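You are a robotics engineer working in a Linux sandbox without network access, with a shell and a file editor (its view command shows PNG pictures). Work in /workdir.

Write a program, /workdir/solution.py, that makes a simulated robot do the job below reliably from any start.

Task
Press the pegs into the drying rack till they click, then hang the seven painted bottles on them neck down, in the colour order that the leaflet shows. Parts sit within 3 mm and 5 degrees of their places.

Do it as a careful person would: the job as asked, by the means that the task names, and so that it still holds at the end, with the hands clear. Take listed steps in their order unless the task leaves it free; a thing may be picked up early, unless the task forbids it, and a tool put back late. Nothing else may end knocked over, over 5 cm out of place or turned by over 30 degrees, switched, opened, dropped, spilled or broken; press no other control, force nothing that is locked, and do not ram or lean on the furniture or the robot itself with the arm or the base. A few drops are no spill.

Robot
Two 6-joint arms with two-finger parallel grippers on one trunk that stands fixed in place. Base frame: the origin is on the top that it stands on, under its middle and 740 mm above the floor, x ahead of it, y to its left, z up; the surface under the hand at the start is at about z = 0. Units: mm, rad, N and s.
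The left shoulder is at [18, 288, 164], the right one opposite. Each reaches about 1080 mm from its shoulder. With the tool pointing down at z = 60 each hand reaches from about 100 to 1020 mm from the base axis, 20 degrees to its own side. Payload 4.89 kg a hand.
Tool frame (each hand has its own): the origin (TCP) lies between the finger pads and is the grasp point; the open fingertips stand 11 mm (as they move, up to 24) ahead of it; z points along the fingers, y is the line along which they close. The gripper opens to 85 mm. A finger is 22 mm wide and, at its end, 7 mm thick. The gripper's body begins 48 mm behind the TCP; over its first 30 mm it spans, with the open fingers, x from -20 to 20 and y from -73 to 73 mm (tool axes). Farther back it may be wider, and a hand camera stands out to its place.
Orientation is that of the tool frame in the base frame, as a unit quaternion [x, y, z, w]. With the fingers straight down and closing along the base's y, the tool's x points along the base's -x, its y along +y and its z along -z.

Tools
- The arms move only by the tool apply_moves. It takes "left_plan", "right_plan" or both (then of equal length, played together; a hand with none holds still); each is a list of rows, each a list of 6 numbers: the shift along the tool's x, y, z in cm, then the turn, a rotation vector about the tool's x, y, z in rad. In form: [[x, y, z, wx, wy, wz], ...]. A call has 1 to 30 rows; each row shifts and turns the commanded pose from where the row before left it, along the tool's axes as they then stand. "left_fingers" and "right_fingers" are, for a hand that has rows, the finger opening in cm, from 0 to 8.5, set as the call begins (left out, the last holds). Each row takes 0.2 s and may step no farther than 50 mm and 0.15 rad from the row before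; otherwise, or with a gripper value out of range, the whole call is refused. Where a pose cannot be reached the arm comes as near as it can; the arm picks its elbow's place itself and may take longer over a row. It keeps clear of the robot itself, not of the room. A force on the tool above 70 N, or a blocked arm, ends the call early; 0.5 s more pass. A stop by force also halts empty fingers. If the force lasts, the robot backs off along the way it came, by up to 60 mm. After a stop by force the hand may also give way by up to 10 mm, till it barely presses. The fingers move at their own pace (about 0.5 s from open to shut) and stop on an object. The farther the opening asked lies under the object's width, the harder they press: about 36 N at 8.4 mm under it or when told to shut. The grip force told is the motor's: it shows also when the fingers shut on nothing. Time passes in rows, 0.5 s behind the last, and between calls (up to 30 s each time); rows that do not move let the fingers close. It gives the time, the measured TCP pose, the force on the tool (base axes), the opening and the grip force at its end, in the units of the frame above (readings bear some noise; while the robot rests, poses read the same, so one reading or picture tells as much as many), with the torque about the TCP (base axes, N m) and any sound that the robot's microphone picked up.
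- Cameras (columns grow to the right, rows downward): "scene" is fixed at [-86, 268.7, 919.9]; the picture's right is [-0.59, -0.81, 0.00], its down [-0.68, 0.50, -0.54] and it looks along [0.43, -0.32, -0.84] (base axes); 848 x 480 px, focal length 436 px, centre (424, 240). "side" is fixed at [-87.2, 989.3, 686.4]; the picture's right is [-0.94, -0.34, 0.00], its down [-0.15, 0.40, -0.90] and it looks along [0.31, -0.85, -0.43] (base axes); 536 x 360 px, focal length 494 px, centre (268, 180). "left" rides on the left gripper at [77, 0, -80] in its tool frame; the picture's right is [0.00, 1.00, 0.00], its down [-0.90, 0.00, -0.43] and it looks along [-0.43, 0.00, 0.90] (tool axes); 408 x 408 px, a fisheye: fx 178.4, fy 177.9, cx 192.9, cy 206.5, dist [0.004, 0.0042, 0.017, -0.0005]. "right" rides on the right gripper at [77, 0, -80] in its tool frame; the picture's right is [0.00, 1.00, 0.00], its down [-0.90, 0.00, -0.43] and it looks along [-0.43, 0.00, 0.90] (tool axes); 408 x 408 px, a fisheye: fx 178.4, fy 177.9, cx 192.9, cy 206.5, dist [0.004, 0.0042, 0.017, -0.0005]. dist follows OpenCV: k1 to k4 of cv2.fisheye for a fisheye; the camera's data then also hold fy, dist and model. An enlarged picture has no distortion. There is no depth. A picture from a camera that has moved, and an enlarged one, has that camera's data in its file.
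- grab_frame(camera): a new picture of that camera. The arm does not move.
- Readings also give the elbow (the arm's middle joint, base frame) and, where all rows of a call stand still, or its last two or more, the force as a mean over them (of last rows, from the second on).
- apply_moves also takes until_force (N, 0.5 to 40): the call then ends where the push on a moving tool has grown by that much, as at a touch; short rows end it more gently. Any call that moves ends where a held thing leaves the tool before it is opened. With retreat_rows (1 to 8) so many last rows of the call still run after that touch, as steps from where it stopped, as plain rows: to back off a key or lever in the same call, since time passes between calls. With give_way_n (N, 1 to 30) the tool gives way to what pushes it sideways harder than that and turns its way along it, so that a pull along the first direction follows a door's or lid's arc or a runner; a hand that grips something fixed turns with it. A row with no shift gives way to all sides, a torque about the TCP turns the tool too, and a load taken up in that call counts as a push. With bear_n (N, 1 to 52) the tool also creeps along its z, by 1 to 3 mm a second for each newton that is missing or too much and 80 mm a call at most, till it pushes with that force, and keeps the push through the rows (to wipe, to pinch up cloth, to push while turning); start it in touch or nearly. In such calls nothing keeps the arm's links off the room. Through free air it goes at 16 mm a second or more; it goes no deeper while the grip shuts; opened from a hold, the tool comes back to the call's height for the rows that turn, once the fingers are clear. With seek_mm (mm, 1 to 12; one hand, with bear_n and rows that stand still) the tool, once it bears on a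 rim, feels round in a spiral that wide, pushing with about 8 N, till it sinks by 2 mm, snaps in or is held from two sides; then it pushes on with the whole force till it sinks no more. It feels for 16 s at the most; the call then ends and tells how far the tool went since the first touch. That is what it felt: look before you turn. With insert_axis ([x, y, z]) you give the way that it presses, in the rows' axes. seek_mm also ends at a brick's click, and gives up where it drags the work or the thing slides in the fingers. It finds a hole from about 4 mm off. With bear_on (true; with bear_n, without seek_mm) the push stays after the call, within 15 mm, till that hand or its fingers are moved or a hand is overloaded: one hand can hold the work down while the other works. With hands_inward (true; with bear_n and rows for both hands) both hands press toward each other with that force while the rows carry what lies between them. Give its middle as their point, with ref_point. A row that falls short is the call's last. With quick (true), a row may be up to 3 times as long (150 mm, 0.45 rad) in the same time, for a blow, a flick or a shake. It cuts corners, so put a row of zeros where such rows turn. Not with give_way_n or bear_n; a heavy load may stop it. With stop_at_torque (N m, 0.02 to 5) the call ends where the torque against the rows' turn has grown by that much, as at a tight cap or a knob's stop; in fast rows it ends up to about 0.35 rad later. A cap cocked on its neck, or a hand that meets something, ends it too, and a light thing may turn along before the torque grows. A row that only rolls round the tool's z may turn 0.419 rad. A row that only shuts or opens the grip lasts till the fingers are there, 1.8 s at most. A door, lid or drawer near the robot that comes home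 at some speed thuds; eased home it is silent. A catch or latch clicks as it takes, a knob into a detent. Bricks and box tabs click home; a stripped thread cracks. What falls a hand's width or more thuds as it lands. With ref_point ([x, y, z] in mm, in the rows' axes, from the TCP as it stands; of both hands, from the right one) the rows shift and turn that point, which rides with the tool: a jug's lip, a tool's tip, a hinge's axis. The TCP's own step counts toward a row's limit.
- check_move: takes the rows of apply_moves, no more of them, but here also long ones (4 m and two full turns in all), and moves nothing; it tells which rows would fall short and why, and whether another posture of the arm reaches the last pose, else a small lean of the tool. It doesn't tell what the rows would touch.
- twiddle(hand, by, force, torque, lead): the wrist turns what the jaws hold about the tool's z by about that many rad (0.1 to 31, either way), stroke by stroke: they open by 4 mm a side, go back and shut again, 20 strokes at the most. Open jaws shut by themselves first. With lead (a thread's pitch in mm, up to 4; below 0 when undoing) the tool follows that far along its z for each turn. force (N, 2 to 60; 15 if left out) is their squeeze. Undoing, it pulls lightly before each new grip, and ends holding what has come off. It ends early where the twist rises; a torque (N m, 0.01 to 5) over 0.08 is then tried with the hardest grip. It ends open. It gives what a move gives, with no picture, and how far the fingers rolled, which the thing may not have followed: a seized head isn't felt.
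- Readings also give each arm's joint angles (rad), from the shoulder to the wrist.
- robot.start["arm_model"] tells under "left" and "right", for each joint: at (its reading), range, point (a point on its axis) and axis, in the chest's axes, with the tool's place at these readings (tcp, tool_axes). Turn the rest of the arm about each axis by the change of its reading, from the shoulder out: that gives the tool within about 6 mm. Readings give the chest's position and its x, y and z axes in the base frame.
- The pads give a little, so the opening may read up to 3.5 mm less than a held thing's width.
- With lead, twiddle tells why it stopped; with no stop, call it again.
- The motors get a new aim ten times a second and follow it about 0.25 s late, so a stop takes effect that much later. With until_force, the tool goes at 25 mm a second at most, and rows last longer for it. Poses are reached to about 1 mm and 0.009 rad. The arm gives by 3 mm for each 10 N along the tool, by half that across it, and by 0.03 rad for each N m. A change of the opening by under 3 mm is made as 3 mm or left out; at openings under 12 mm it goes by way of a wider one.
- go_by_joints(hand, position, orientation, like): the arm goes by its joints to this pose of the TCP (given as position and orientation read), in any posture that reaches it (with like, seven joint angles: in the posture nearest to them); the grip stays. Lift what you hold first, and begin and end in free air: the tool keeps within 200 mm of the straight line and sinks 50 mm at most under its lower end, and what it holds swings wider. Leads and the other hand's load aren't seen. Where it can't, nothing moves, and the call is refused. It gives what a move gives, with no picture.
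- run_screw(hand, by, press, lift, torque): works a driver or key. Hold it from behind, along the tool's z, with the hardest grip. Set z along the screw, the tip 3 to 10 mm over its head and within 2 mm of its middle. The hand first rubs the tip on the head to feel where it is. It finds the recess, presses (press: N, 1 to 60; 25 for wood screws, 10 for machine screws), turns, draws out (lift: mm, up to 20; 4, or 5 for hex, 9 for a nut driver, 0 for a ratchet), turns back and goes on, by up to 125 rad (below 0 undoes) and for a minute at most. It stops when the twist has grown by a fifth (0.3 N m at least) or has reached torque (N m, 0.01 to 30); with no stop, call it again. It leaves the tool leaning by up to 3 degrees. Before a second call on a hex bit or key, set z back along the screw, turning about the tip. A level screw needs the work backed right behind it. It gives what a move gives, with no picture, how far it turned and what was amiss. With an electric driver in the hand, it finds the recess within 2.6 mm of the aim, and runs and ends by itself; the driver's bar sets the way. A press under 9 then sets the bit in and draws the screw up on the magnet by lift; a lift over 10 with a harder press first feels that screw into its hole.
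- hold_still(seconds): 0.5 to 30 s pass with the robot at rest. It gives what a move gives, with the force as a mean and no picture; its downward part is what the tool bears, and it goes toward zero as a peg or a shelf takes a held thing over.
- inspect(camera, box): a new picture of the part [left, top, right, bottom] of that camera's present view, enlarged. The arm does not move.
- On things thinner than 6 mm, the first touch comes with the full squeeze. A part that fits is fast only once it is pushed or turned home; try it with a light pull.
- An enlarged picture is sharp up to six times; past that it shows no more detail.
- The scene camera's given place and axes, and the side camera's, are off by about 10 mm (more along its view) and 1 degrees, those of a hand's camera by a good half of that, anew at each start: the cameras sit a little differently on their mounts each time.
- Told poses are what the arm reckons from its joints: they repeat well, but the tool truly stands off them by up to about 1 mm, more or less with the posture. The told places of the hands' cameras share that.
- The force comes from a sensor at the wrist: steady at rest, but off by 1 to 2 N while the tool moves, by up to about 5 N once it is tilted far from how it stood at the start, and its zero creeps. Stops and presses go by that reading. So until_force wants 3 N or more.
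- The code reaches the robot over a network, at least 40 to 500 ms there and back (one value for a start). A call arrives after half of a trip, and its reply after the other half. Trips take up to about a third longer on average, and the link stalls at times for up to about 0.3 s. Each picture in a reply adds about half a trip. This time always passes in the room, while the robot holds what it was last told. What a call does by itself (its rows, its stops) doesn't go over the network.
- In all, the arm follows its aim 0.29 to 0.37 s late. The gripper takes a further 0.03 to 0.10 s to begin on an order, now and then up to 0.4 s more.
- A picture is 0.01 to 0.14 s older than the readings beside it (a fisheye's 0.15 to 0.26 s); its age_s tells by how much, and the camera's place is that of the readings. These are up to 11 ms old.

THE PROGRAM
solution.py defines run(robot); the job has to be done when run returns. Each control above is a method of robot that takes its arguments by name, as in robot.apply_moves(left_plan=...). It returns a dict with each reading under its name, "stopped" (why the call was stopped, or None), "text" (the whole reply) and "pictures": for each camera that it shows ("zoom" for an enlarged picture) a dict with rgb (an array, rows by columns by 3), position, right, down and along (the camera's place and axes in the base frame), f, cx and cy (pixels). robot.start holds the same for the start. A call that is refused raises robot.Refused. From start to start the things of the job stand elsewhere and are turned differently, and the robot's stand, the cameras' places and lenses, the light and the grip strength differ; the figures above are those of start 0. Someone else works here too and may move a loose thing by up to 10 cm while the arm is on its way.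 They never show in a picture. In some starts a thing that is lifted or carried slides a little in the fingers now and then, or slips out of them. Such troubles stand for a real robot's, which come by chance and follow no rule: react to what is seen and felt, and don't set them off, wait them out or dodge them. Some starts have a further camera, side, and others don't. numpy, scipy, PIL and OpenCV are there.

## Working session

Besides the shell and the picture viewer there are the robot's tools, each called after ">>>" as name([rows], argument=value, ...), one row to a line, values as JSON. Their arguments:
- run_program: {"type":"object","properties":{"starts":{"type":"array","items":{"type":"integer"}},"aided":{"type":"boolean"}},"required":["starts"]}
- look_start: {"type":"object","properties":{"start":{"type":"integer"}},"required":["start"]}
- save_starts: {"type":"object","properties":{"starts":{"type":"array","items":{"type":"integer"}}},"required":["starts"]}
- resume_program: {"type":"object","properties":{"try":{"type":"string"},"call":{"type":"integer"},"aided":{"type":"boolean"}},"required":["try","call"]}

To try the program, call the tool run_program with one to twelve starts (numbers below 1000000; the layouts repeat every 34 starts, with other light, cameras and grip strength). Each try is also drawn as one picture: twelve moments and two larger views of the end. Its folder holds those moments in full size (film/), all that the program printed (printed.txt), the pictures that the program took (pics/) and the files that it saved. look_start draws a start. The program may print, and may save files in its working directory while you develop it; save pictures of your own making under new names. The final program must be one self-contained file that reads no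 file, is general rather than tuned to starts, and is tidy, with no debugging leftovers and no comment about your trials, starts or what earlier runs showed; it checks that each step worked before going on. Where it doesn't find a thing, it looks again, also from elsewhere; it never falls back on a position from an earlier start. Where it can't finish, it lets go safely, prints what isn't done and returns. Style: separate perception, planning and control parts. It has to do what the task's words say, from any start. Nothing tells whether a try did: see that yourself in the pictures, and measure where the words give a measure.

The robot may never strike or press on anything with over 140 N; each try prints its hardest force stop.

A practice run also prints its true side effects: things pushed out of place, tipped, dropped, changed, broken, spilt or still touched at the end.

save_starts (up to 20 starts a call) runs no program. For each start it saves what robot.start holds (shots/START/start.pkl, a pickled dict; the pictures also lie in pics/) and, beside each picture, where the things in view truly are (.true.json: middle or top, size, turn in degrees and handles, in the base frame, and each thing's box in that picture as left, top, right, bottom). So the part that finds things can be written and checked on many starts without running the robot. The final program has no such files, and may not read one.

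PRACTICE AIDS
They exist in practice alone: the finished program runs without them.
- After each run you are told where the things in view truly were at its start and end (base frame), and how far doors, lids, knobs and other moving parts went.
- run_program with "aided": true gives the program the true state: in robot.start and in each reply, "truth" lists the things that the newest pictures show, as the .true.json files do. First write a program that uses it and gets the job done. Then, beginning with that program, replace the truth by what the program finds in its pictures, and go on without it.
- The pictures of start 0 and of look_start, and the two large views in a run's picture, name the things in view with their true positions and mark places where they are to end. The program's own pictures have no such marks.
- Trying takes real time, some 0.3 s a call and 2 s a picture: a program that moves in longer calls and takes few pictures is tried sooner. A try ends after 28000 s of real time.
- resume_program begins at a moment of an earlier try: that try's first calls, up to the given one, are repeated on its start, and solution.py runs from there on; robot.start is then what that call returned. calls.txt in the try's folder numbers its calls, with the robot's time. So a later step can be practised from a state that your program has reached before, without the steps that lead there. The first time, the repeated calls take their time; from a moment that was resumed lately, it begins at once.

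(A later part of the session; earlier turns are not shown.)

```bash
cd /workdir; cat src/a_head.py src/b_parts.py src/c1_view.py src/c2_rack.py
```

```text
"""Press the pegs into the drying rack and hang the painted bottles on them, neck down.

Units are mm, rad, N and s. A pose is a 4 x 4 matrix in the base frame.
"""
import itertools
from collections import Counter
from dataclasses import dataclass, field, replace
from functools import cached_property, lru_cache

import cv2
import numpy as np
from scipy import ndimage, optimize
from scipy.spatial.transform import Rotation

X, Y, Z = np.eye(3)
HANDS = ("left", "right")


class Trouble(Exception):
    """A step did not work out. The weight tells how much that counts against going on."""

    weight = 3


def unit(v):
    v = np.asarray(v, float)
    return v / np.maximum(np.linalg.norm(v, axis=-1, keepdims=True), 1e-12)


def dot(a, b):
    return np.sum(np.multiply(a, b), axis=-1)


def norm(v):
    return np.linalg.norm(v, axis=-1)


def heading(angle):
    """The level unit vector(s) at that angle from the base's x."""
    return np.stack([np.cos(angle), np.sin(angle), np.zeros_like(angle)], -1)


def pose_of(position, x, z):
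    """Pose(s) from an origin, a z axis and an x axis that is made square to it."""
    position, x, z = np.broadcast_arrays(np.asarray(position, float), x, unit(z))
    x = unit(x - dot(x, z)[..., None] * z)
    pose = np.zeros(z.shape[:-1] + (4, 4))
    pose[..., :3, :] = np.stack([x, np.cross(z, x), z, position], -1)
    pose[..., 3, 3] = 1
    return pose


def pose_from_vector(vector):
    """Pose(s) from six numbers: a shift and a rotation vector."""
    vector = np.asarray(vector, float)
    pose = np.zeros(vector.shape[:-1] + (4, 4))
    pose[..., :3, :3] = Rotation.from_rotvec(vector[..., 3:]).as_matrix()
    pose[..., :3, 3], pose[..., 3, 3] = vector[..., :3], 1
    return pose


def step_between(start, end):
    """Shift and rotation vector that lead from one pose to the other, in the first one's axes."""
    step = np.linalg.inv(start) @ end
    return np.r_[step[:3, 3], Rotation.from_matrix(step[:3, :3]).as_rotvec()]


def shifted(pose, shift):
    pose = np.array(pose)
    pose[..., :3, 3] += shift
    return pose


def place(pose, points):
    return np.asarray(points) @ pose[:3, :3].T + pose[:3, 3]


def across(axis):
    """Two unit vectors square to the axis and to each other; the first one is level."""
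    first = X if abs(axis[2]) > 0.999 else np.cross(Z, axis)
    first = unit(first - dot(first, axis) * axis)
    return first, np.cross(axis, first)


def angle_between(a, b):
    return np.arccos(np.clip(dot(unit(a), unit(b)), -1, 1))


# ======================================================================================
# The things of the job
# ======================================================================================

@dataclass(frozen=True)
class Shape:
    """A body of revolution, given as (height, radius) from its foot up, and the radii of the circles on its top."""

    name: str
    profile: tuple
    rims: tuple

    @property
    def length(self):
        return self.profile[-1][0]

    @property
    def radius(self):
        return max(radius for _, radius in self.profile)

    def radius_at(self, height):
        return np.interp(height, *zip(*self.profile))


CORDIAL = Shape("cordial bottle", ((0, 21), (1, 23), (4, 24), (72, 24), (78, 23.4), (84, 21.2), (90, 18), (96, 15),
                                   (102, 12.6), (108, 11.5), (124, 11.5), (126, 12), (129, 12), (130, 11.2)), (9, 12))
MINI = Shape("mini bottle", ((0, 17), (1, 19), (4, 20), (53, 20), (58, 19.5), (63, 18), (68, 15.6), (73, 13.2),
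                             (78, 11.8), (82, 11.5), (94, 11.5), (96, 12), (99, 12), (100, 11.2)), (9, 12))
LONG_PEG = Shape("long peg", ((0, 3.5), (1.5, 5), (163.5, 5), (165, 3.5)), (3.4,))
SHORT_PEG = Shape("short peg", ((0, 3.5), (1.5, 5), (133.5, 5), (135, 3.5)), (3.4,))
BOTTLES = (CORDIAL, MINI)
PEGS = (LONG_PEG, SHORT_PEG)

RACK_SIZE, RACK_COLOUR = np.array([140.0, 300.0, 28.0]), np.array([215, 205, 186])
HOLE_RADIUS, HOLE_DEPTH = 5.5, 20.0
# The places in the rack's frame (x toward the row of three), each row from the left, with what belongs there.
HOLES = np.array([[36, y, 0] for y in (70, 0, -70)] + [[-36, y, 0] for y in (105, 35, -35, -105)], float)
PEG_FOR = (LONG_PEG,) * 3 + (SHORT_PEG,) * 4
BOTTLE_FOR = (CORDIAL,) * 3 + (MINI,) * 4
BASE_THICKNESS = 4.0
BOARD_TOP = 9.0
HOLDER_TOP, HOLDER_FLOOR, HOLDER_WIDTH, HOLDER_PITCH = 44.0, 12.0, 32.0, 42.0
# The leaflet leans back. Its plan of the rack, drawn to a scale, lies so far up it and to the right of its middle.
LEAFLET_LEAN, LEAFLET_SIZE = 0.54, np.array([310.0, 420.0])
PLAN_SCALE, PLAN_UP, PLAN_RIGHT = 0.465, 64.5, 126.0


@dataclass(eq=False)
class Part:
    """A peg or a bottle: the middle of its foot, and the way from there to its other end."""

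    shape: Shape
    foot: np.ndarray
    axis: np.ndarray
    colour: str = ""

    def point(self, height):
        return self.foot + np.multiply.outer(height, self.axis)

    @property
    def middle(self):
        return self.point(self.shape.length / 2)

    @property
    def end(self):
        return self.point(self.shape.length)

    @property
    def lying(self):
        return abs(self.axis[2]) < 0.7

    def moved(self, pose):
        return replace(self, foot=place(pose, self.foot), axis=pose[:3, :3] @ self.axis)

    def reversed(self):
        return replace(self, foot=self.end, axis=-self.axis)

    def __str__(self):
        return f"{self.colour} {self.shape.name}".strip()


@dataclass
class Bench:
    """What is known of the table: the poses of the rack's top and of the leaflet's plan, the floors of the holder's
    slots, the colour for each place of the rack, the loose parts, by place the pegs and bottles that are in the rack,
    the places where a peg has clicked, and those at which it is in doubt what is there."""

    rack: np.ndarray = None
    plan: np.ndarray = None
    slots: np.ndarray = None
    order: list = field(default_factory=lambda: [""] * len(HOLES))
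    loose: list = field(default_factory=list)
    pegs: dict = field(default_factory=dict)
    bottles: dict = field(default_factory=dict)
    clicked: set = field(default_factory=set)
    doubtful: set = field(default_factory=set)

    @property
    def mounted(self):
        return [*self.pegs.values(), *self.bottles.values()]

    @property
    def parts(self):
        return self.loose + self.mounted

    def hole(self, index):
        return place(self.rack, HOLES[index])

    def seated_peg(self, index):
        return Part(PEG_FOR[index], self.hole(index) - HOLE_DEPTH * Z, Z)

    def hung_bottle(self, index):
        peg = self.pegs.get(index) or self.seated_peg(index)
        return Part(BOTTLE_FOR[index], peg.end + BASE_THICKNESS * peg.axis, -peg.axis, self.order[index])

    def move_rack(self, move):
        self.rack = move @ self.rack
        for parts in (self.pegs, self.bottles):
            parts.update({index: part.moved(move) for index, part in parts.items()})

    def wanted(self):
        """How many parts of each shape and colour the rack still lacks."""
        return Counter([(shape, "") for index, shape in enumerate(PEG_FOR) if index not in self.pegs]
                       + [(shape, self.order[index]) for index, shape in enumerate(BOTTLE_FOR) if index not in self.bottles])

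    def missing(self):
        """Those of the wanted parts that have not been found."""
        return self.wanted() - Counter((part.shape, part.colour) for part in self.loose)

    def fixtures(self):
        """Boxes (pose, half size) around the rack, the holder and the leaflet, as far as they are found. The leaflet's takes in the row of
        leaflets to its left, and the wall stands behind them."""
        boxes = []
        if self.rack is not None:
            boxes.append((shifted(self.rack, -RACK_SIZE[2] / 2 * Z), RACK_SIZE / 2))
        if self.slots is not None:
            along = self.slots[-1] - self.slots[0]
            boxes.append((pose_of(self.slots.mean(0) * [1, 1, 0] + HOLDER_TOP / 2 * Z, along, Z),
                          np.array([norm(along) / 2 + 24, HOLDER_WIDTH / 2, HOLDER_TOP / 2])))
        if self.plan is not None:
            half = np.r_[LEAFLET_SIZE / 2 + [0, 600], 60]
            boxes.append((self.plan @ pose_from_vector([half[0] - PLAN_UP, PLAN_RIGHT + 600, -60, 0, 0, 0]), half))
            boxes.append((pose_of(self.plan[:3, 3] + 660 * X, X, Z), np.array([500, 3000, 3000])))
        return boxes

    def obstacles(self):
        """The fixtures; till the leaflet is found, also all the room that things on the table and the wall may take."""
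        unknown = [(pose_of(x * X, X, Z), np.array([depth, 3000, height]))
                   for x, depth, height in ((510, 250, 180), (640, 150, 270), (1170, 500, 3000))]
        return self.fixtures() + (unknown if self.plan is None else [])


# ======================================================================================
# Perception: pictures and their geometry
# ======================================================================================

NO_BALLS = np.zeros((0, 4))


@dataclass
class Trim:
    """What is found out about a camera: how it truly sits on its mount, and its tint as logarithms of red, green, blue."""

    mount: np.ndarray = field(default_factory=lambda: np.eye(4))
    tint: np.ndarray = field(default_factory=lambda: np.zeros(3))


class View:
    """A picture with its camera's geometry, and balls that stand for the robot as it was at that time."""

    def __init__(self, picture, camera, trim, balls):
        self.camera, self.trim, self.balls = camera, trim, balls
        self.rgb = np.asarray(picture["rgb"])
        self.told = np.eye(4)
        self.told[:3] = np.array([picture[key] for key in ("right", "down", "along", "position")]).T
        self.told[:3, :3] = Rotation.from_matrix(self.told[:3, :3]).as_matrix()
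        self.focal = np.array([picture["f"], picture.get("fy", picture["f"])], float)
        self.centre = np.array([picture["cx"], picture["cy"]], float)
        self.dist = np.array(picture["dist"], float) if picture.get("model") == "fisheye" else None
        self.size = np.array(self.rgb.shape[1::-1])

    @property
    def pose(self):
        return self.told @ self.trim.mount

    @property
    def eye(self):
        return self.pose[:3, 3]

    @cached_property
    def edges(self):
        return Edges(self.rgb)

    def paint_depth(self, pegs=()):
        """How many pixels each pixel lies within what is neither wood nor the green mat; below 0 outside. What these
        pegs hide may be paint too."""
        red, green, blue = np.moveaxis(self.tones(cv2.blur(self.rgb, (3, 3))), -1, 0)
        paint = ((blue - red > -0.28) & (red + blue - 2 * green > -0.28)).astype(np.uint8)
        for step, width in ((cv2.MORPH_OPEN, 3), (cv2.MORPH_CLOSE, 7)):
            paint = cv2.morphologyEx(paint, step, cv2.getStructuringElement(cv2.MORPH_ELLIPSE, (width, width)))
        for peg in pegs:
            ends = np.clip(self.project([peg.foot, peg.end]), -5000, 5000).astype(int).tolist()
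            cv2.line(paint, *ends, 1, int(2 * peg.shape.radius * self.scale(peg.middle)) + 3)
        gaps = ndimage.label(1 - paint)[0]
        paint[np.bincount(gaps.ravel())[gaps] < 600] = 1
        return np.clip(cv2.distanceTransform(paint, cv2.DIST_L2, 5) - cv2.distanceTransform(1 - paint, cv2.DIST_L2, 5), -500, 500)

    def tones(self, rgb):
        return np.log(rgb + 10.0) - self.trim.tint

    def bent(self, angle):
        return angle * np.polyval(np.r_[self.dist[::-1], 1], angle ** 2)

    def project(self, points, pose=None):
        pose = self.pose if pose is None else pose
        local = (np.asarray(points) - pose[:3, 3]) @ pose[:3, :3]
        if self.dist is None:
            return self.centre + self.focal * local[..., :2] / np.maximum(local[..., 2:], 1e-3)
        aside = np.maximum(norm(local[..., :2]), 1e-9)
        return self.centre + self.focal * local[..., :2] * (self.bent(np.arctan2(aside, local[..., 2])) / aside)[..., None]

    def rays(self, pixels):
        flat = (np.asarray(pixels, float) - self.centre) / self.focal
        if self.dist is not None:
            aside, angles = np.maximum(norm(flat), 1e-9), np.linspace(0, 1.5, 300)
            flat = flat * (np.tan(np.interp(aside, self.bent(angles), angles)) / aside)[..., None]
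        return unit(np.concatenate([flat, np.ones_like(flat[..., :1])], -1)) @ self.pose[:3, :3].T

    def on_level(self, pixels, height):
        """Where the rays through these pixels meet the level plane at that height."""
        rays = self.rays(pixels)
        return self.eye + rays * ((height - self.eye[2]) / np.minimum(rays[..., 2:], -1e-3))

    def scale(self, point):
        """Pixels per mm at that point."""
        return self.focal[0] / norm(np.asarray(point) - self.eye)

    def holds(self, pixels, border=2):
        inside = ((pixels >= border) & (pixels <= self.size - 1 - border)).all(-1)
        return inside if self.dist is None else inside & (norm(pixels - self.centre) < 0.49 * self.size[0])

    def shows(self, points, screens=NO_BALLS):
        """Whether each point is in the picture, with neither the robot nor one of these balls in front of it."""
        shown = np.array(self.holds(self.project(points)))
        shown[shown] = ~hidden(self.eye, np.asarray(points)[shown], np.r_[self.balls, screens])
        return shown


def sample(image, pixels):
    """The image's values at an array of pixel positions."""
    flat = np.asarray(pixels, np.float32).reshape(-1, 2)
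    padded = np.zeros(((len(flat) // 1024 + 1) * 1024, 2), np.float32)
    padded[:len(flat)] = np.clip(flat, -1, 1e4)
    values = cv2.remap(image, padded.reshape(-1, 1024, 2), None, cv2.INTER_LINEAR, borderMode=cv2.BORDER_REPLICATE)
    return values.reshape((-1,) + image.shape[2:])[:len(flat)].reshape(np.shape(pixels)[:-1] + image.shape[2:])


def hidden(eye, points, balls):
    """Whether one of the balls (x, y, z, radius) lies on the line from the eye to each point."""
    lines, offsets = np.asarray(points) - eye, balls[:, :3] - eye
    keep = norm(offsets) > balls[:, 3] + 12
    offsets, radius = offsets[keep], balls[keep, 3]
    along = unit(lines) @ offsets.T
    return ((along > 0) & (along < norm(lines)[..., None]) & (dot(offsets, offsets) - along ** 2 < radius ** 2)).any(-1)


# ======================================================================================
# Perception: the rack's holes, and the hand cameras' mounts
# ======================================================================================

def hole_spots(view):
    """Pixel middles of the dark round spots that would have a hole's size on the rack's top."""
    grey = cv2.GaussianBlur(view.rgb.astype(np.float32).mean(2), (0, 0), 0.7)
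    width = int(np.clip(4.5 * HOLE_RADIUS * view.scale(view.on_level(view.centre, RACK_SIZE[2])), 7, 90)) | 1
    ground = cv2.morphologyEx(grey, cv2.MORPH_CLOSE, np.ones((width, width)))
    labels, _ = ndimage.label(ndimage.binary_fill_holes(grey < 0.68 * ground))
    spots = []
    for label, box in enumerate(ndimage.find_objects(labels), 1):
        pixels = np.argwhere(labels[box] == label)[:, ::-1] + [box[1].start, box[0].start]
        if len(pixels) > 10 and view.holds(pixels).all():
            points = view.on_level(pixels, RACK_SIZE[2])[:, :2]
            low, high = 2 * np.sqrt(np.abs(np.linalg.eigvalsh(np.cov(points.T)))) / HOLE_RADIUS
            if low > 0.7 and high < min(1.35, 1.35 * low):
                spots.append(view.project(np.r_[points.mean(0), RACK_SIZE[2]]))
    return np.reshape(spots, (-1, 2))


def match_pattern(points, pattern, scales, tolerance):
    """Lay a pattern on as many of the points as can be; all are complex numbers. Returns how many of its points are
    met, its origin and its turn."""
    best = (0, 0.0, 0j, 0.0)
    one, two = np.nonzero(~np.eye(len(points), dtype=bool))
    for a, b in itertools.combinations(pattern, 2):
        factor = (points[two] - points[one]) / (b - a)
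        keep = (np.abs(factor) > scales[0]) & (np.abs(factor) < scales[1])
        factor, origin = factor[keep], (points[one] - factor * a)[keep]
        if keep.any():
            misses = np.abs((origin[:, None] + factor[:, None] * pattern)[..., None] - points).min(-1)
            count, spread = (misses < tolerance).sum(1), np.minimum(misses, tolerance).sum(1)
            k = np.lexsort((spread, -count))[0]
            best = max(best, (count[k], -spread[k], origin[k], np.angle(factor[k])), key=lambda match: match[:2])
    return best[0], best[2], best[3]


def find_rack(views):
    """The rough pose of the empty rack's top, or None."""
    points = np.concatenate([view.on_level(hole_spots(view), RACK_SIZE[2]) for view in views])
    count, origin, turn = match_pattern(points[:, :2] @ [1, 1j], HOLES[:, :2] @ [1, 1j], (0.93, 1.07), 5.0)
    return pose_of([origin.real, origin.imag, RACK_SIZE[2]], heading(turn), Z) if count == len(HOLES) else None


def match_holes(view, spots, rack, tolerance):
    """The holes that have a spot within so many mm of them: their numbers, and the spots."""
    misses = norm(place(rack, HOLES)[:, None] - view.on_level(spots, rack[2, 3]))
    found = np.flatnonzero((misses < tolerance).any(1))
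    return found, spots[misses[found].argmin(1)] if len(found) else spots[:0]


def calibrate(views, rack, trims):
    """Fit the rack's pose and the cameras' mounts to the holes in these views; the arm may stand a little off its
    told place in each. The trims are set. Returns the rack's pose and, by camera, how many views agree with it."""
    spots, start = [hole_spots(view) for view in views], rack
    spread = np.r_[50, 50, 0.7, 0.3, np.tile([5, 5, 10, 0.008, 0.008, 0.008], 2), np.full(3 * len(views), 0.7)]

    def unpack(vector):
        trims["left"].mount, trims["right"].mount = pose_from_vector(vector[4:16].reshape(2, 6))
        return start @ pose_from_vector(np.r_[vector[:3], 0, 0, vector[3]])

    def misses(vector):
        holes = place(unpack(vector), HOLES)
        return [(view.project(holes[found] + off) - pixels) / view.scale(holes[found])[:, None]
                for view, (found, pixels), off in zip(views, matches, vector[16:].reshape(-1, 3))]

    vector = np.zeros(len(spread))
    for tolerance in (22, 6, 4):
        matches = [match_holes(view, seen, unpack(vector), tolerance) for view, seen in zip(views, spots)]
        vector = optimize.least_squares(lambda v: np.r_[np.concatenate(misses(v)).ravel() / 0.2, v / spread], vector,
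                                        loss="soft_l1", f_scale=2.0, x_scale=spread).x
    agreeing = [view.camera for view, miss, off in zip(views, misses(vector), vector[16:].reshape(-1, 3))
                if (norm(miss) < 1).sum() >= 4 and norm(off) < 3.5]
    return unpack(vector), {hand: agreeing.count(hand) for hand in HANDS}


def rack_tint(views, rack):
    """A camera's tint, from how the rack's cream top looks in its views."""
    points = place(rack, np.array(list(itertools.product((-55, 0, 55), range(-125, 126, 10), [0]))))
    rgb = np.concatenate([sample(view.rgb, view.project(points[view.shows(points)])) for view in views])
    tones = np.log(rgb + 10.0) - np.log(RACK_COLOUR + 10.0)
    unclipped = tones[rgb.max(1) < 250]
    cast = np.median(unclipped - unclipped.mean(1, keepdims=True), 0) if len(unclipped) > 20 else np.zeros(3)
    return cast + np.median(tones.mean(1))
```

```bash
cd /workdir; cat src/c3_outline.py src/c4_find.py
```

```text
# ======================================================================================
# Perception: laying known outlines on a picture's edges
# ======================================================================================

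class Edges:
    """How clear an edge of each direction is at each pixel of a picture, from 0 to 1."""

    DIRECTIONS, FAINT = 12, 0.012

    def __init__(self, rgb):
        self.rgb = rgb
        dx, dy = self.slopes()
        cos2, sin2 = (dx * dx - dy * dy).sum(2), 2 * (dx * dy).sum(2)
        energy = cv2.GaussianBlur((dx * dx + dy * dy).sum(2), (0, 0), 3)
        strength, angle = np.hypot(cos2, sin2), np.arctan2(sin2, cos2)
        clarity = np.minimum(strength / (2 * energy + self.FAINT ** 2), 1)
        self.maps = np.array([255 * clarity * np.exp(4 * (np.cos(angle - 2 * np.pi * k / self.DIRECTIONS) - 1))
                              for k in range(self.DIRECTIONS)]).astype(np.uint8)

    @lru_cache(maxsize=6)
    def slopes(self):
        """How brightness and two tints change from column to column and from row to row."""
        red, green, blue = np.moveaxis(np.log(cv2.GaussianBlur(self.rgb.astype(np.float32), (0, 0), 0.9) + 14), -1, 0)
        tones = np.dstack([(red + green + blue) / 3, 1.5 * (red - green), red + green - 2 * blue])
        return [cv2.Sobel(tones, -1, *way, scale=1 / 8) for way in ((1, 0), (0, 1))]

    @lru_cache(maxsize=30)
    def within(self, reach):
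        """The clearest edges within so many pixels."""
        disc = cv2.getStructuringElement(cv2.MORPH_ELLIPSE, (2 * reach + 1,) * 2)
        return np.array([cv2.blur(cv2.dilate(one, disc), (reach | 1,) * 2) for one in self.maps])

    def at(self, pixels, normals, reach):
        maps = self.within(int(min(reach, 16) + 0.4)) if reach >= 0.6 else self.maps
        direction = np.rint(np.arctan2(normals[..., 1], normals[..., 0]) / np.pi * self.DIRECTIONS).astype(int)
        x, y = (np.clip(np.rint(pixels[..., k]), 0, maps.shape[2 - k] - 1).astype(int) for k in (0, 1))
        return maps[direction % self.DIRECTIONS, y, x] / 255

    def nearest(self, pixels, normals, reach):
        """How far along each normal the likeliest edge lies, in pixels, and how clear it is."""
        steps = np.arange(-reach - 0.5, reach + 0.6, 0.25)
        along = np.array([-1.5, 0, 1.5])[:, None, None] * (normals[:, ::-1] * [1, -1])
        lines = (pixels + along)[:, :, None] + steps[:, None] * normals[:, None]
        slope = sum(sample(slopes, lines).mean(0) * normals[:, k, None, None] for k, slopes in enumerate(self.slopes()))
        slope = norm(slope)
        peaks = np.pad((slope[:, 1:-1] >= slope[:, :-2]) & (slope[:, 1:-1] >= slope[:, 2:]), ((0, 0), (1, 1)))
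        best = (peaks * np.minimum(slope, 6 * self.FAINT) * np.exp(-0.5 * (steps / reach) ** 2)).argmax(1)
        near = np.maximum(slope - 0.8 * slope[np.arange(len(best)), best, None], 0) * (np.abs(steps - steps[best, None]) < 1.3)
        shift = near @ steps / np.maximum(near.sum(1), 1e-9)
        return shift, peaks.any(1) * self.at(pixels + shift[:, None] * normals, normals, 0)


def ring(middle, axis, radius, count):
    """Points on a circle, and its tangents there."""
    first, second = across(axis)
    turns = np.arange(count)[:, None] * 2 * np.pi / count
    outward = np.cos(turns) * first + np.sin(turns) * second
    return middle + radius * outward, np.cross(axis, outward)


def part_outline(part, eye, exposed=None):
    """Points on a part's outline as it is seen from the eye, and the outline's tangents there. The function exposed
    tells which points stand free of what holds the part."""
    shape, axis = part.shape, part.axis
    up = dot(eye - part.foot, axis)
    toward = eye - part.foot - up * axis
    height = np.arange(3, shape.length - 2, 2.0)
    radius, slope = shape.radius_at(height), (shape.radius_at(height + 2) - shape.radius_at(height - 2)) / 4
    cosine = (radius - slope * (height - up)) / max(norm(toward), 1e-6)
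    height, radius, slope, cosine = (values[np.abs(cosine) < 0.95, None] for values in (height, radius, slope, cosine))
    pieces = []
    for side in (-1, 1):
        outward = cosine * unit(toward) + side * np.sqrt(1 - cosine ** 2) * np.cross(axis, unit(toward))
        pieces.append((part.point(height[:, 0]) + radius * outward, unit(outward - slope * axis)))
    for height, radius in shape.profile:
        points, tangents = ring(part.point(height), axis, radius, 48)
        normals = unit(np.cross(tangents, points - eye))
        pieces.append((points, normals * np.sign(dot(normals, points - part.point(height)))[:, None]))
    points, normals = map(np.concatenate, zip(*pieces))
    sight = unit(points - eye)
    depths = np.sinh(np.linspace(-4, 4, 41))[:, None, None] * shape.length / 30
    clear = part_distance(points + 0.15 * normals + depths * sight, part).min(0) > 0
    if exposed:
        clear &= exposed(points)
    pieces = [(points[clear], np.cross(sight, normals)[clear])]
    if dot(unit(eye - part.end), axis) > 0.35:
        pieces += [ring(part.end, axis, radius, 32) for radius in shape.rims]
    return tuple(map(np.concatenate, zip(*pieces)))


def part_balls(parts):
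    """Balls (x, y, z, radius) that fill these parts."""
    return np.reshape([(*part.point(height), part.shape.radius_at(height)) for part in parts
                       for height in np.arange(0.7 * part.shape.radius, part.shape.length - 4, 0.6 * part.shape.radius + 2)], (-1, 4))


class Trace:
    """An outline in one view: evenly spread points of it that can be seen, with their tangents."""

    def __init__(self, view, points, tangents, screens):
        pixels = view.project(points)
        spacing = max(4.0, np.ptp(pixels, axis=0).max() / 45)
        turn = np.arctan2(*(view.project(points + 0.1 * tangents) - pixels).T) % np.pi
        even = np.unique(np.c_[pixels // spacing, turn // 0.8], axis=0, return_index=True)[1]
        seen = even[view.holds(pixels[even], 4) & ~hidden(view.eye, points[even], np.r_[view.balls, screens])]
        self.view, self.points, self.tangents, self.share = view, points[seen], tangents[seen], len(seen) / len(even)
        self.scale = view.scale(points.mean(0))

    def lines(self, poses):
        """Pixels and normals of the outline when it is moved by each of the poses."""
        turns = np.swapaxes(poses[..., :3, :3], -1, -2)
        points = self.points @ turns + poses[..., None, :3, 3]
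        pixels = self.view.project(points)
        return pixels, unit(self.view.project(points + 0.1 * self.tangents @ turns) - pixels)[..., ::-1] * [1, -1]

    def clarity(self, poses, reach):
        """How clear an edge each point has within so many mm."""
        pixels, normals = self.lines(poses)
        return self.view.edges.at(pixels, normals, reach * self.scale) * self.view.holds(pixels)


@dataclass
class Fit:
    """The move that lays an outline best on the edges, the edges' mean clarity along it, and in how many views' worth
    of pictures it can be seen."""

    move: np.ndarray
    clarity: float = 0.0
    seen: float = 0.0


def fit_outline(views, outline, frame, spread, screens=NO_BALLS, tries=1500):
    """Find the move of a thing that lays its outline on the edges of these views.

    outline(move, eye) gives its points and tangents. Spread tells how far it may be shifted along and turned about each
    axis of the frame, as standard deviations. Screens are balls that may hide it."""
    spread, random = np.asarray(spread, float), np.random.default_rng(0)
    free = np.flatnonzero(spread)

    def moves(vectors):
        full = np.zeros(vectors.shape[:-1] + (6,))
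        full[..., free] = vectors * spread[free]
        return frame @ pose_from_vector(full) @ np.linalg.inv(frame)

    def traced(vector):
        traces = [Trace(view, *outline(moves(vector), view.eye), screens) for view in views]
        return [trace for trace in traces if trace.share > 0.2], np.linalg.inv(moves(vector))

    def clarity(vectors, reach, weights=None):
        each = np.concatenate([trace.clarity(moves(vectors) @ back, reach) for trace in traces], -1)
        return np.average(each, -1, weights)

    def shifts(vector):
        return np.concatenate([dot(trace.lines(moves(vector) @ back)[0] - pixels, normals)
                               for trace, (pixels, normals) in zip(traces, lines)])

    vector = np.zeros(len(free))
    traces, back = traced(vector)
    if not traces:
        return Fit(np.eye(4))
    lines = [trace.lines(np.eye(4)) for trace in traces]
    scales = np.concatenate([np.full(len(trace.points), trace.scale) for trace in traces])
    slopes = np.array([shifts(0.01 * step) / 0.01 / scales for step in np.eye(len(free))]).T
    # The search starts wide on blurred edges and narrows, most in those directions in which the outline moves most.
    # Points that are alone in telling some direction, such as those at a peg's tip, count more.
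    stiffness = slopes.T @ slopes / len(slopes)
    leverage = dot(slopes @ np.linalg.inv(stiffness + 0.03 * np.eye(len(free))), slopes)
    reach, finest = 0.45 * np.sqrt(np.trace(stiffness) / len(free)), 1.2 / np.median(scales)
    vectors = random.normal(size=(tries, len(free))) * random.uniform(0.3, 1.6, (tries, 1))
    while True:
        worth = clarity(vectors, max(reach, finest), leverage + leverage.mean() / 2) - 0.004 * dot(vectors, vectors)
        best = vectors[np.argsort(-worth)[:tries // 30]]
        if reach < 0.7 * finest:
            break
        scatter = np.linalg.cholesky(np.linalg.inv(4 * np.eye(len(free)) + stiffness / (0.6 * reach) ** 2))
        vectors, reach = np.r_[best, np.repeat(best, 14, 0) + random.normal(size=(14 * len(best), len(free))) @ scatter.T], reach * 0.55
    vector = best[0]
    for reach in (4, 2.5, 2):
        traces, back = traced(vector)
        if not traces:
            return Fit(np.eye(4))
        lines = [trace.lines(np.eye(4)) for trace in traces]
        wanted, weight = map(np.concatenate, zip(*[trace.view.edges.nearest(*line, reach) for trace, line in zip(traces, lines)]))
        slopes, step = np.array([shifts(vector + 0.01 * step) / 0.01 for step in np.eye(len(free))]).T, np.zeros(len(free))
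        for _ in range(6):
            trust = 0.25 * weight / (1 + ((slopes @ step - wanted) / (0.3 * reach)) ** 2)
            step = np.linalg.solve(slopes.T * trust @ slopes + np.eye(len(free)), slopes.T @ (trust * wanted) - vector)
        vector = vector + step
    return Fit(moves(vector), clarity(vector, finest), sum(trace.share for trace in traces))


def fit_part(views, part, frame, spread, others=(), exposed=None, tries=1500):
    """The part where its outline lies best on the edges, and the fit."""
    fit = fit_outline(views, lambda move, eye: part_outline(part.moved(move), eye, exposed), frame, spread,
                      part_balls([other for other in others if other is not part]), tries)
    return part.moved(fit.move), fit


# ======================================================================================
# Perception: finding the parts and reading the leaflet
# ======================================================================================

TABLE_X, TABLE_Y = (-80.0, 700.0), (-980.0, 780.0)


def level_grid(step, height):
    return np.stack(np.meshgrid(np.arange(*TABLE_X, step), np.arange(*TABLE_Y, step), [height], indexing="ij"), -1)[:, :, 0]


def sweep(views, places, outline, reach):
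    """For each place, the mean clarity of the edges within so many mm of an outline that is set there.
    outline(places, eye) gives points and tangents, as arrays of places by points."""
    total, weight = np.zeros((2,) + places.shape[:-1])
    for view in views:
        shown = view.shows(places)
        if shown.any():
            points, tangents = outline(places[shown], view.eye)
            pixels = view.project(points)
            ahead, scale = view.project(points + tangents) - pixels, np.median(view.scale(places[shown]))
            counts = view.holds(pixels) * np.clip(4 * norm(ahead) / scale - 0.6, 0, 1)
            total[shown] += (counts * view.edges.at(pixels, ahead[..., ::-1] * [1, -1], reach * scale)).mean(-1)
            weight[shown] += counts.mean(-1)
    return total / (weight + 0.3)


def peg_sides(axis, heights):
    """The outline, for a sweep, of a peg's two sides at these distances along its axis."""

    def outline(places, eye):
        points = places[:, None] + np.multiply.outer(heights, axis)
        aside = LONG_PEG.radius * unit(np.cross(axis, eye - points))
        return np.concatenate([points - aside, points + aside], 1), axis

    return outline


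def best_apart(places, worth, least, spacing, count):
    """The indices of the best places that are worth at least so much and lie that far apart."""
    left, chosen = np.flatnonzero(worth >= least), []
    while len(left) and len(chosen) < count:
        chosen.append(left[np.argmax(worth[left])])
        left = left[norm(places[left] - places[chosen[-1]]) > spacing]
    return chosen


def views_of(views, points, count=5):
    """The views that show most of these points, one from each standpoint."""
    chosen = []
    shares = [view.shows(points).mean() - norm(view.project(points.mean(0)) / view.size - 0.5) / 100 for view in views]
    for index in np.argsort(shares)[::-1]:
        if shares[index] > 0.3 and all(norm(views[index].eye - view.eye) > 5 for view in chosen):
            chosen.append(views[index])
    return chosen[:count]


def colour_at(views, points, screens=NO_BALLS):
    """The name of the paint at these points, or "" if too few of them can be seen."""
    tones = [view.tones(sample(view.rgb, view.project(points[view.shows(points, screens)]))) for view in views]
    red, green, blue = np.concatenate(tones + [np.zeros((0, 3))]).T
    if len(red) < len(points) / 3:
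        return ""
    pink, azure = np.mean((red + blue - 2 * green > 0.17) & (red > green + 0.08)), np.mean((blue > red + 0.1) & (green > red + 0.08))
    if max(pink, azure) > 0.25:
        return "pink" if pink > azure else "blue"
    return "white" if np.median(green) > np.log(100) else "black"


def paint_of(views, bottle, others):
    """A bottle's colour, taken mostly from its shoulder, where it has no label."""
    ring_points = [ring(bottle.point(height), bottle.axis, 0.6 * bottle.shape.radius_at(height), 8)[0]
                   for height in bottle.shape.length * np.array([0.12, 0.3, 0.5, 0.58, 0.64, 0.7, 0.76])]
    return colour_at(views, np.concatenate(ring_points), part_balls([other for other in others if other is not bottle]))


def level_frame(part):
    """An upright frame at a part's middle; its x runs along a part that lies."""
    return pose_of(part.middle, part.axis if part.lying else X, Z)


def refit(views, part, shift, others=(), rise=0.7, lean=0.004, tries=1500):
    """Fit a resting part that may be off by about so much sideways, in height and, if it stands, in lean."""
    turns = [0, rise / 100, shift / 45] if part.lying else [lean, lean, 0]
    floor = HOLDER_TOP if part.shape in PEGS and not part.lying else -np.inf
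    return fit_part(views_of(views, part.point(np.linspace(0.3, 1, 5) * part.shape.length)), part, level_frame(part),
                    [shift, shift, rise, *turns], others, lambda points: points[:, 2] > floor, tries)


def fit_load(views, part, tool):
    """Fit a held part as it is thought to lie in the fingers or, where that is clearly better, as slid along its axis,
    or as shifted and swung between the pads."""
    pads, best = place(tool, 6 * Z), None
    frame = pose_of(pads, np.cross(tool[:3, 1], part.axis), part.axis)

    def exposed(points):
        return norm(points - pads) > (21 if part.shape in PEGS else 0)

    for shift, slide, swing, gain in ((1.0, 0.8, 0.008, 0), (1.0, 14, 0.008, 0.03), (4, 4, 0.06, 0.08), (8, 8, 0.35, 0.1)):
        seen, fit = fit_part(views, part, frame, [shift, 0.6, slide, 0.005, swing, 0.005], (), exposed, int(400 * shift + 100 * slide + 400))
        if best is None or fit.clarity > best[1].clarity + gain:
            best = seen, fit
        if best[1].clarity > 0.8:
            break
    return best


def overlap(one, two):
    return part_distance(one.point(np.linspace(0.15, 0.85, 8) * one.shape.length), two).min() < 0.5 * one.shape.radius


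def clearest(fitted, known, least):
    """Of these (part, fit) pairs, the parts that are clearly seen and lie neither in a clearer one nor in a known one."""
    kept = []
    for part, fit in sorted(fitted, key=lambda pair: -pair[1].clarity):
        if fit.clarity > least and fit.seen > 0.7 and not any(overlap(part, other) for other in [*known, *kept]):
            kept.append(part)
    return kept


def wooden(views, points):
    """Whether each point has the colour of wood in most of the views that show it."""
    votes = np.zeros(points.shape[:-1])
    for view in views:
        shown = view.shows(points)
        red, _, blue = view.tones(sample(view.rgb, view.project(points[shown]))).T
        votes[shown] += np.where(red - blue > 0.2, 1, -1)
    return votes > 0


def peg_clarity(views, feet, heights, reach=1.5):
    """How clear the sides of upright pegs with these feet are, at these heights above the feet."""
    return sweep(views, feet + heights.mean() * Z, peg_sides(Z, heights - heights.mean()), reach)


def find_holder(views, room):
    """The floors of the holder's row of slots, found by the pegs that stand in them, or None."""
    step, heights = 2.0, np.arange(43, 133, 12)
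    grid = level_grid(step, HOLDER_FLOOR)
    likely, worth = (room.distance(grid + 88 * Z) > 12) & wooden(views, grid + 88 * Z), np.zeros(grid.shape[:2], np.float32)
    worth[likely] = peg_clarity(views, grid[likely], heights, 1.2)
    places, slots = grid.reshape(-1, 3), np.arange(len(HOLES)) * HOLDER_PITCH
    peaks = places[best_apart(places, worth.ravel(), 0.2, 14, 25)]
    if not len(peaks):
        return None
    ways = heading(np.arange(0, np.pi, 0.008))[:, None, None]
    rows = (peaks[:, None, None, None] + (slots - slots[:, None])[..., None] * ways).reshape(-1, len(slots), 3)
    row = rows[np.argmax(sample(worth, (rows - grid[0, 0])[..., [1, 0]] / step).mean(1))]
    moves = pose_from_vector(np.random.default_rng(0).normal(size=(400, 6)) * [1.2, 1.2, 0, 0, 0, 0.008])
    rows = np.array([row.mean(0) + place(move, row - row.mean(0)) for move in moves])
    return rows[np.argsort(peg_clarity(views, rows, heights, 0.5).mean(1))[-15:]].mean(0)


def standing_pegs(views, feet):
    """The pegs that are seen to stand on these feet, the clearest first."""
    lower, upper = peg_clarity(views, feet, np.arange(43, 133, 12)), peg_clarity(views, feet, np.arange(142, 163, 2))
    return [Part(LONG_PEG if upper[i] > 0.48 else SHORT_PEG, feet[i], Z) for i in np.argsort(-lower) if lower[i] > 0.42]


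def end_contrast(views, peg):
    """How much the tone changes across the fainter one of a peg's two ends."""
    changes = []
    for end in (peg, peg.reversed()):
        points = end.point(np.array([8.0, -8.0]))
        tones = [view.tones(sample(view.rgb, view.project(points))) for view in views if view.shows(points).all()]
        changes.append(np.median([norm(inside - outside) for inside, outside in tones] or [0]))
    return min(changes)


def fallen_pegs(views, shapes, rack, room):
    """Pegs of these shapes that lie about on the table, the board or the rack, the clearest first."""
    places = level_grid(4, BOARD_TOP).reshape(-1, 3)
    places[box_distance(places, rack, RACK_SIZE / 2 + [0, 0, 50]) < 0, 2] = RACK_SIZE[2] + LONG_PEG.radius
    places = places[(room.distance(places) > 2) & wooden(views, places)]
    axes = heading(np.arange(18) * np.pi / 18)
    worth = np.array([sweep(views, places, peg_sides(axis, np.arange(-40, 41, 20)), 2) for axis in axes])
    fitted = []
    for i, shape in itertools.product(best_apart(places, worth.max(0), 0.4, 45, 14), shapes):
        axis = axes[worth[:, i].argmax()]
        peg = Part(shape, places[i] - shape.length / 2 * axis, axis)
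        near = views_of(views, peg.point(np.linspace(0, shape.length, 5)))
        peg = fit_part(near, peg, level_frame(peg), [25, 2, 6, 0, 0.06, 0.08], room.parts, tries=2500)[0]
        fitted.append(refit(views, peg, 2, room.parts, rise=3, tries=500))
    fitted = [(peg, fit) for peg, fit in fitted if wooden(views, peg.middle[None])[0] and end_contrast(views, peg) > 0.22]
    return clearest(fitted, room.parts, 0.55)


def thickness(views, points, pegs=()):
    """How many mm each point lies within painted things, in the view in which that is least."""
    least = np.full(points.shape[:-1], np.inf)
    for view in views:
        shown = view.shows(points)
        if shown.any():
            depth = sample(view.paint_depth(pegs), view.project(points[shown])) / view.scale(points[shown])
            least[shown] = np.minimum(least[shown], depth)
    return np.where(np.isfinite(least), least, 0)


def is_gone(views, bottle, others=()):
    """Whether these views show bare table where the bottle's body should be."""
    points = bottle.point(np.array([0.25, 0.35, 0.45]) * bottle.shape.length)
    screens = part_balls([other for other in others if other is not bottle]) + [0, 0, 0, 4]
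    views = [view for view in views if view.shows(points, screens).all()]
    return bool(views) and thickness(views, points).max() < 0


def bottle_guesses(views, room):
    """Bottles, standing and lying, that would fill the painted things in these views."""
    step, level, pegs = 4.0, BOARD_TOP / 2, [part for part in room.parts if part.shape in PEGS]
    grid = level_grid(step, 26.0)
    plane = np.minimum(thickness(views, grid, pegs), replace(room, floor=-100).distance(grid) + 5).astype(np.float32)
    seeds = grid[(plane > 8) & (plane < 33) & (plane > ndimage.maximum_filter(plane, 5) - 4)]
    guesses = []
    for shape in BOTTLES if len(seeds) else ():
        heights = np.linspace(-0.08, 1.08, 12) * shape.length
        wanted = -part_distance(np.multiply.outer(heights, Z), Part(shape, 0 * Z, Z))

        def worth(found):
            return -np.nanmean(np.clip(wanted - found, 0, 15) + 0.4 * np.clip(found - wanted, 0, 10), -1)

        feet = seeds * [1, 1, 0] + level * Z
        worths = worth(np.where(heights > 15, thickness(views, feet[:, None] + heights[:, None] * Z, pegs), np.nan))
        guesses += [Part(shape, feet[i], Z) for i in best_apart(feet, worths, -6, 30, 16)]
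        axes = np.repeat(heading(np.arange(36) * np.pi / 18), len(seeds), 0)
        feet = np.tile(feet, (36, 1)) + shape.radius * Z - 0.3 * shape.length * axes
        points = feet[:, None] + heights[:, None] * axes[:, None]
        worths = worth(sample(plane, (points - grid[0, 0])[..., [1, 0]] / step))
        guesses += [Part(shape, feet[i], axes[i]) for i in best_apart(np.c_[points[:, 0], points[:, -1]], worths, -3.5, 60, 12)]
    return guesses


def settle(views, part, others):
    """Fit a part anew as resting right on the table or on the board, unless it clearly rests on something else."""
    axis = unit(part.axis * [1, 1, 0]) if part.lying else Z
    fitted = [refit(views, replace(part, foot=np.r_[part.foot[:2], level + part.shape.radius * part.lying], axis=axis), 2,
                    others, rise=0.3, tries=300) for level in (0.0, BOARD_TOP)]
    best, free = max(fitted, key=lambda pair: pair[1].clarity), refit(views, part, 2, others, rise=4, tries=600)
    return free if free[1].clarity > best[1].clarity + 0.1 else best


def find_bottles(views, room):
    """The loose bottles, with their colours, that lie or stand where the room is free; the clearest first."""
    fitted = [refit(views, guess, 5, room.parts, rise=4, tries=600) for guess in bottle_guesses(views, room)]
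    likely = clearest(fitted, room.parts, 0.4)
    fitted = [settle(views, part, room.parts + [other for other in likely if other is not part]) for part in likely]
    found = clearest(fitted, room.parts, 0.6)
    return [replace(part, colour=paint_of(views, part, room.parts + found)) for part in found]


def rack_outline(pose, scale=1.0, radii=()):
    """Points and tangents of the edges of the rack's top, drawn to a scale, and of circles with these radii on its places."""
    pieces = [ring(hole, Z, radius, 12) for hole, radius in zip(HOLES, radii)]
    for side, (way, out) in itertools.product((-1, 1), ((X, Y), (Y, X))):
        length = dot(RACK_SIZE, way) / 2 - 15
        points = side * RACK_SIZE / 2 * out + np.arange(-length, length + 1, 22.5 if radii else 5)[:, None] * way
        pieces.append((points, np.tile(way, (len(points), 1))))
    points, tangents = map(np.concatenate, zip(*pieces))
    return place(pose, scale * points), tangents @ pose[:3, :3].T


def rack_move(views, rack, contents):
    """The move by which the rack, with these parts in it, is seen to have slid, or None if it is not seen."""
    move = np.eye(4)
    for shift, screens in ((50, []), (2, contents)):
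        fit = fit_outline(views, lambda step, eye: rack_outline(step @ move @ rack), move @ rack, [shift, shift, 0.3, 0, 0, shift / 200],
                          part_balls([part.moved(move) for part in screens]), tries=600 + 100 * shift)
        move = fit.move @ move
    return move if fit.clarity > 0.7 and fit.seen > 0.6 else None


def plan_outline(plan):
    """The leaflet's plan of the rack: its frame, and a disc for each bottle."""
    return rack_outline(plan, PLAN_SCALE, [shape.radius for shape in BOTTLE_FOR])


def find_plan(views, screens=NO_BALLS):
    """The pose of the leaflet's plan of the rack, with its axes as those of the rack that it shows, or None."""
    up = np.sin(LEAFLET_LEAN) * X + np.cos(LEAFLET_LEAN) * Z
    places = level_grid(4, PLAN_UP * up[2]).reshape(-1, 3)
    places = places[places[:, 0] > 350]
    points, tangents = plan_outline(pose_of(0 * Z, up, np.cross(up, Y)))
    worth = sweep(views, places, lambda places, eye: (places[:, None] + points[::2], tangents[::2]), 2.5)
    found = []
    for spot in places[best_apart(places, worth, 0.3, 20, 3)]:
        plan = pose_of(spot, up, np.cross(up, Y))
        fit = fit_outline(views_of(views, place(plan, PLAN_SCALE * HOLES)), lambda move, eye: plan_outline(move @ plan),
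                          pose_of(spot, X, Z), [4, 4, 1, 0, 0.005, 0.06], screens)
        found.append((fit.clarity, fit.move @ plan))
    clarity, plan = max(found, key=lambda pair: pair[0], default=(0, None))
    return plan if clarity > 0.55 else None


def read_plan(views, plan, screens):
    """The colour of each disc of the plan; "" where it is not seen from the front."""
    views = [view for view in views if dot(unit(view.eye - plan[:3, 3]), plan[:3, 2]) > 0.4]
    return [colour_at(views, place(plan, PLAN_SCALE * np.concatenate([ring(hole, Z, radius, 8)[0] for radius in (4, 11)])), screens)
            for hole in HOLES]
```

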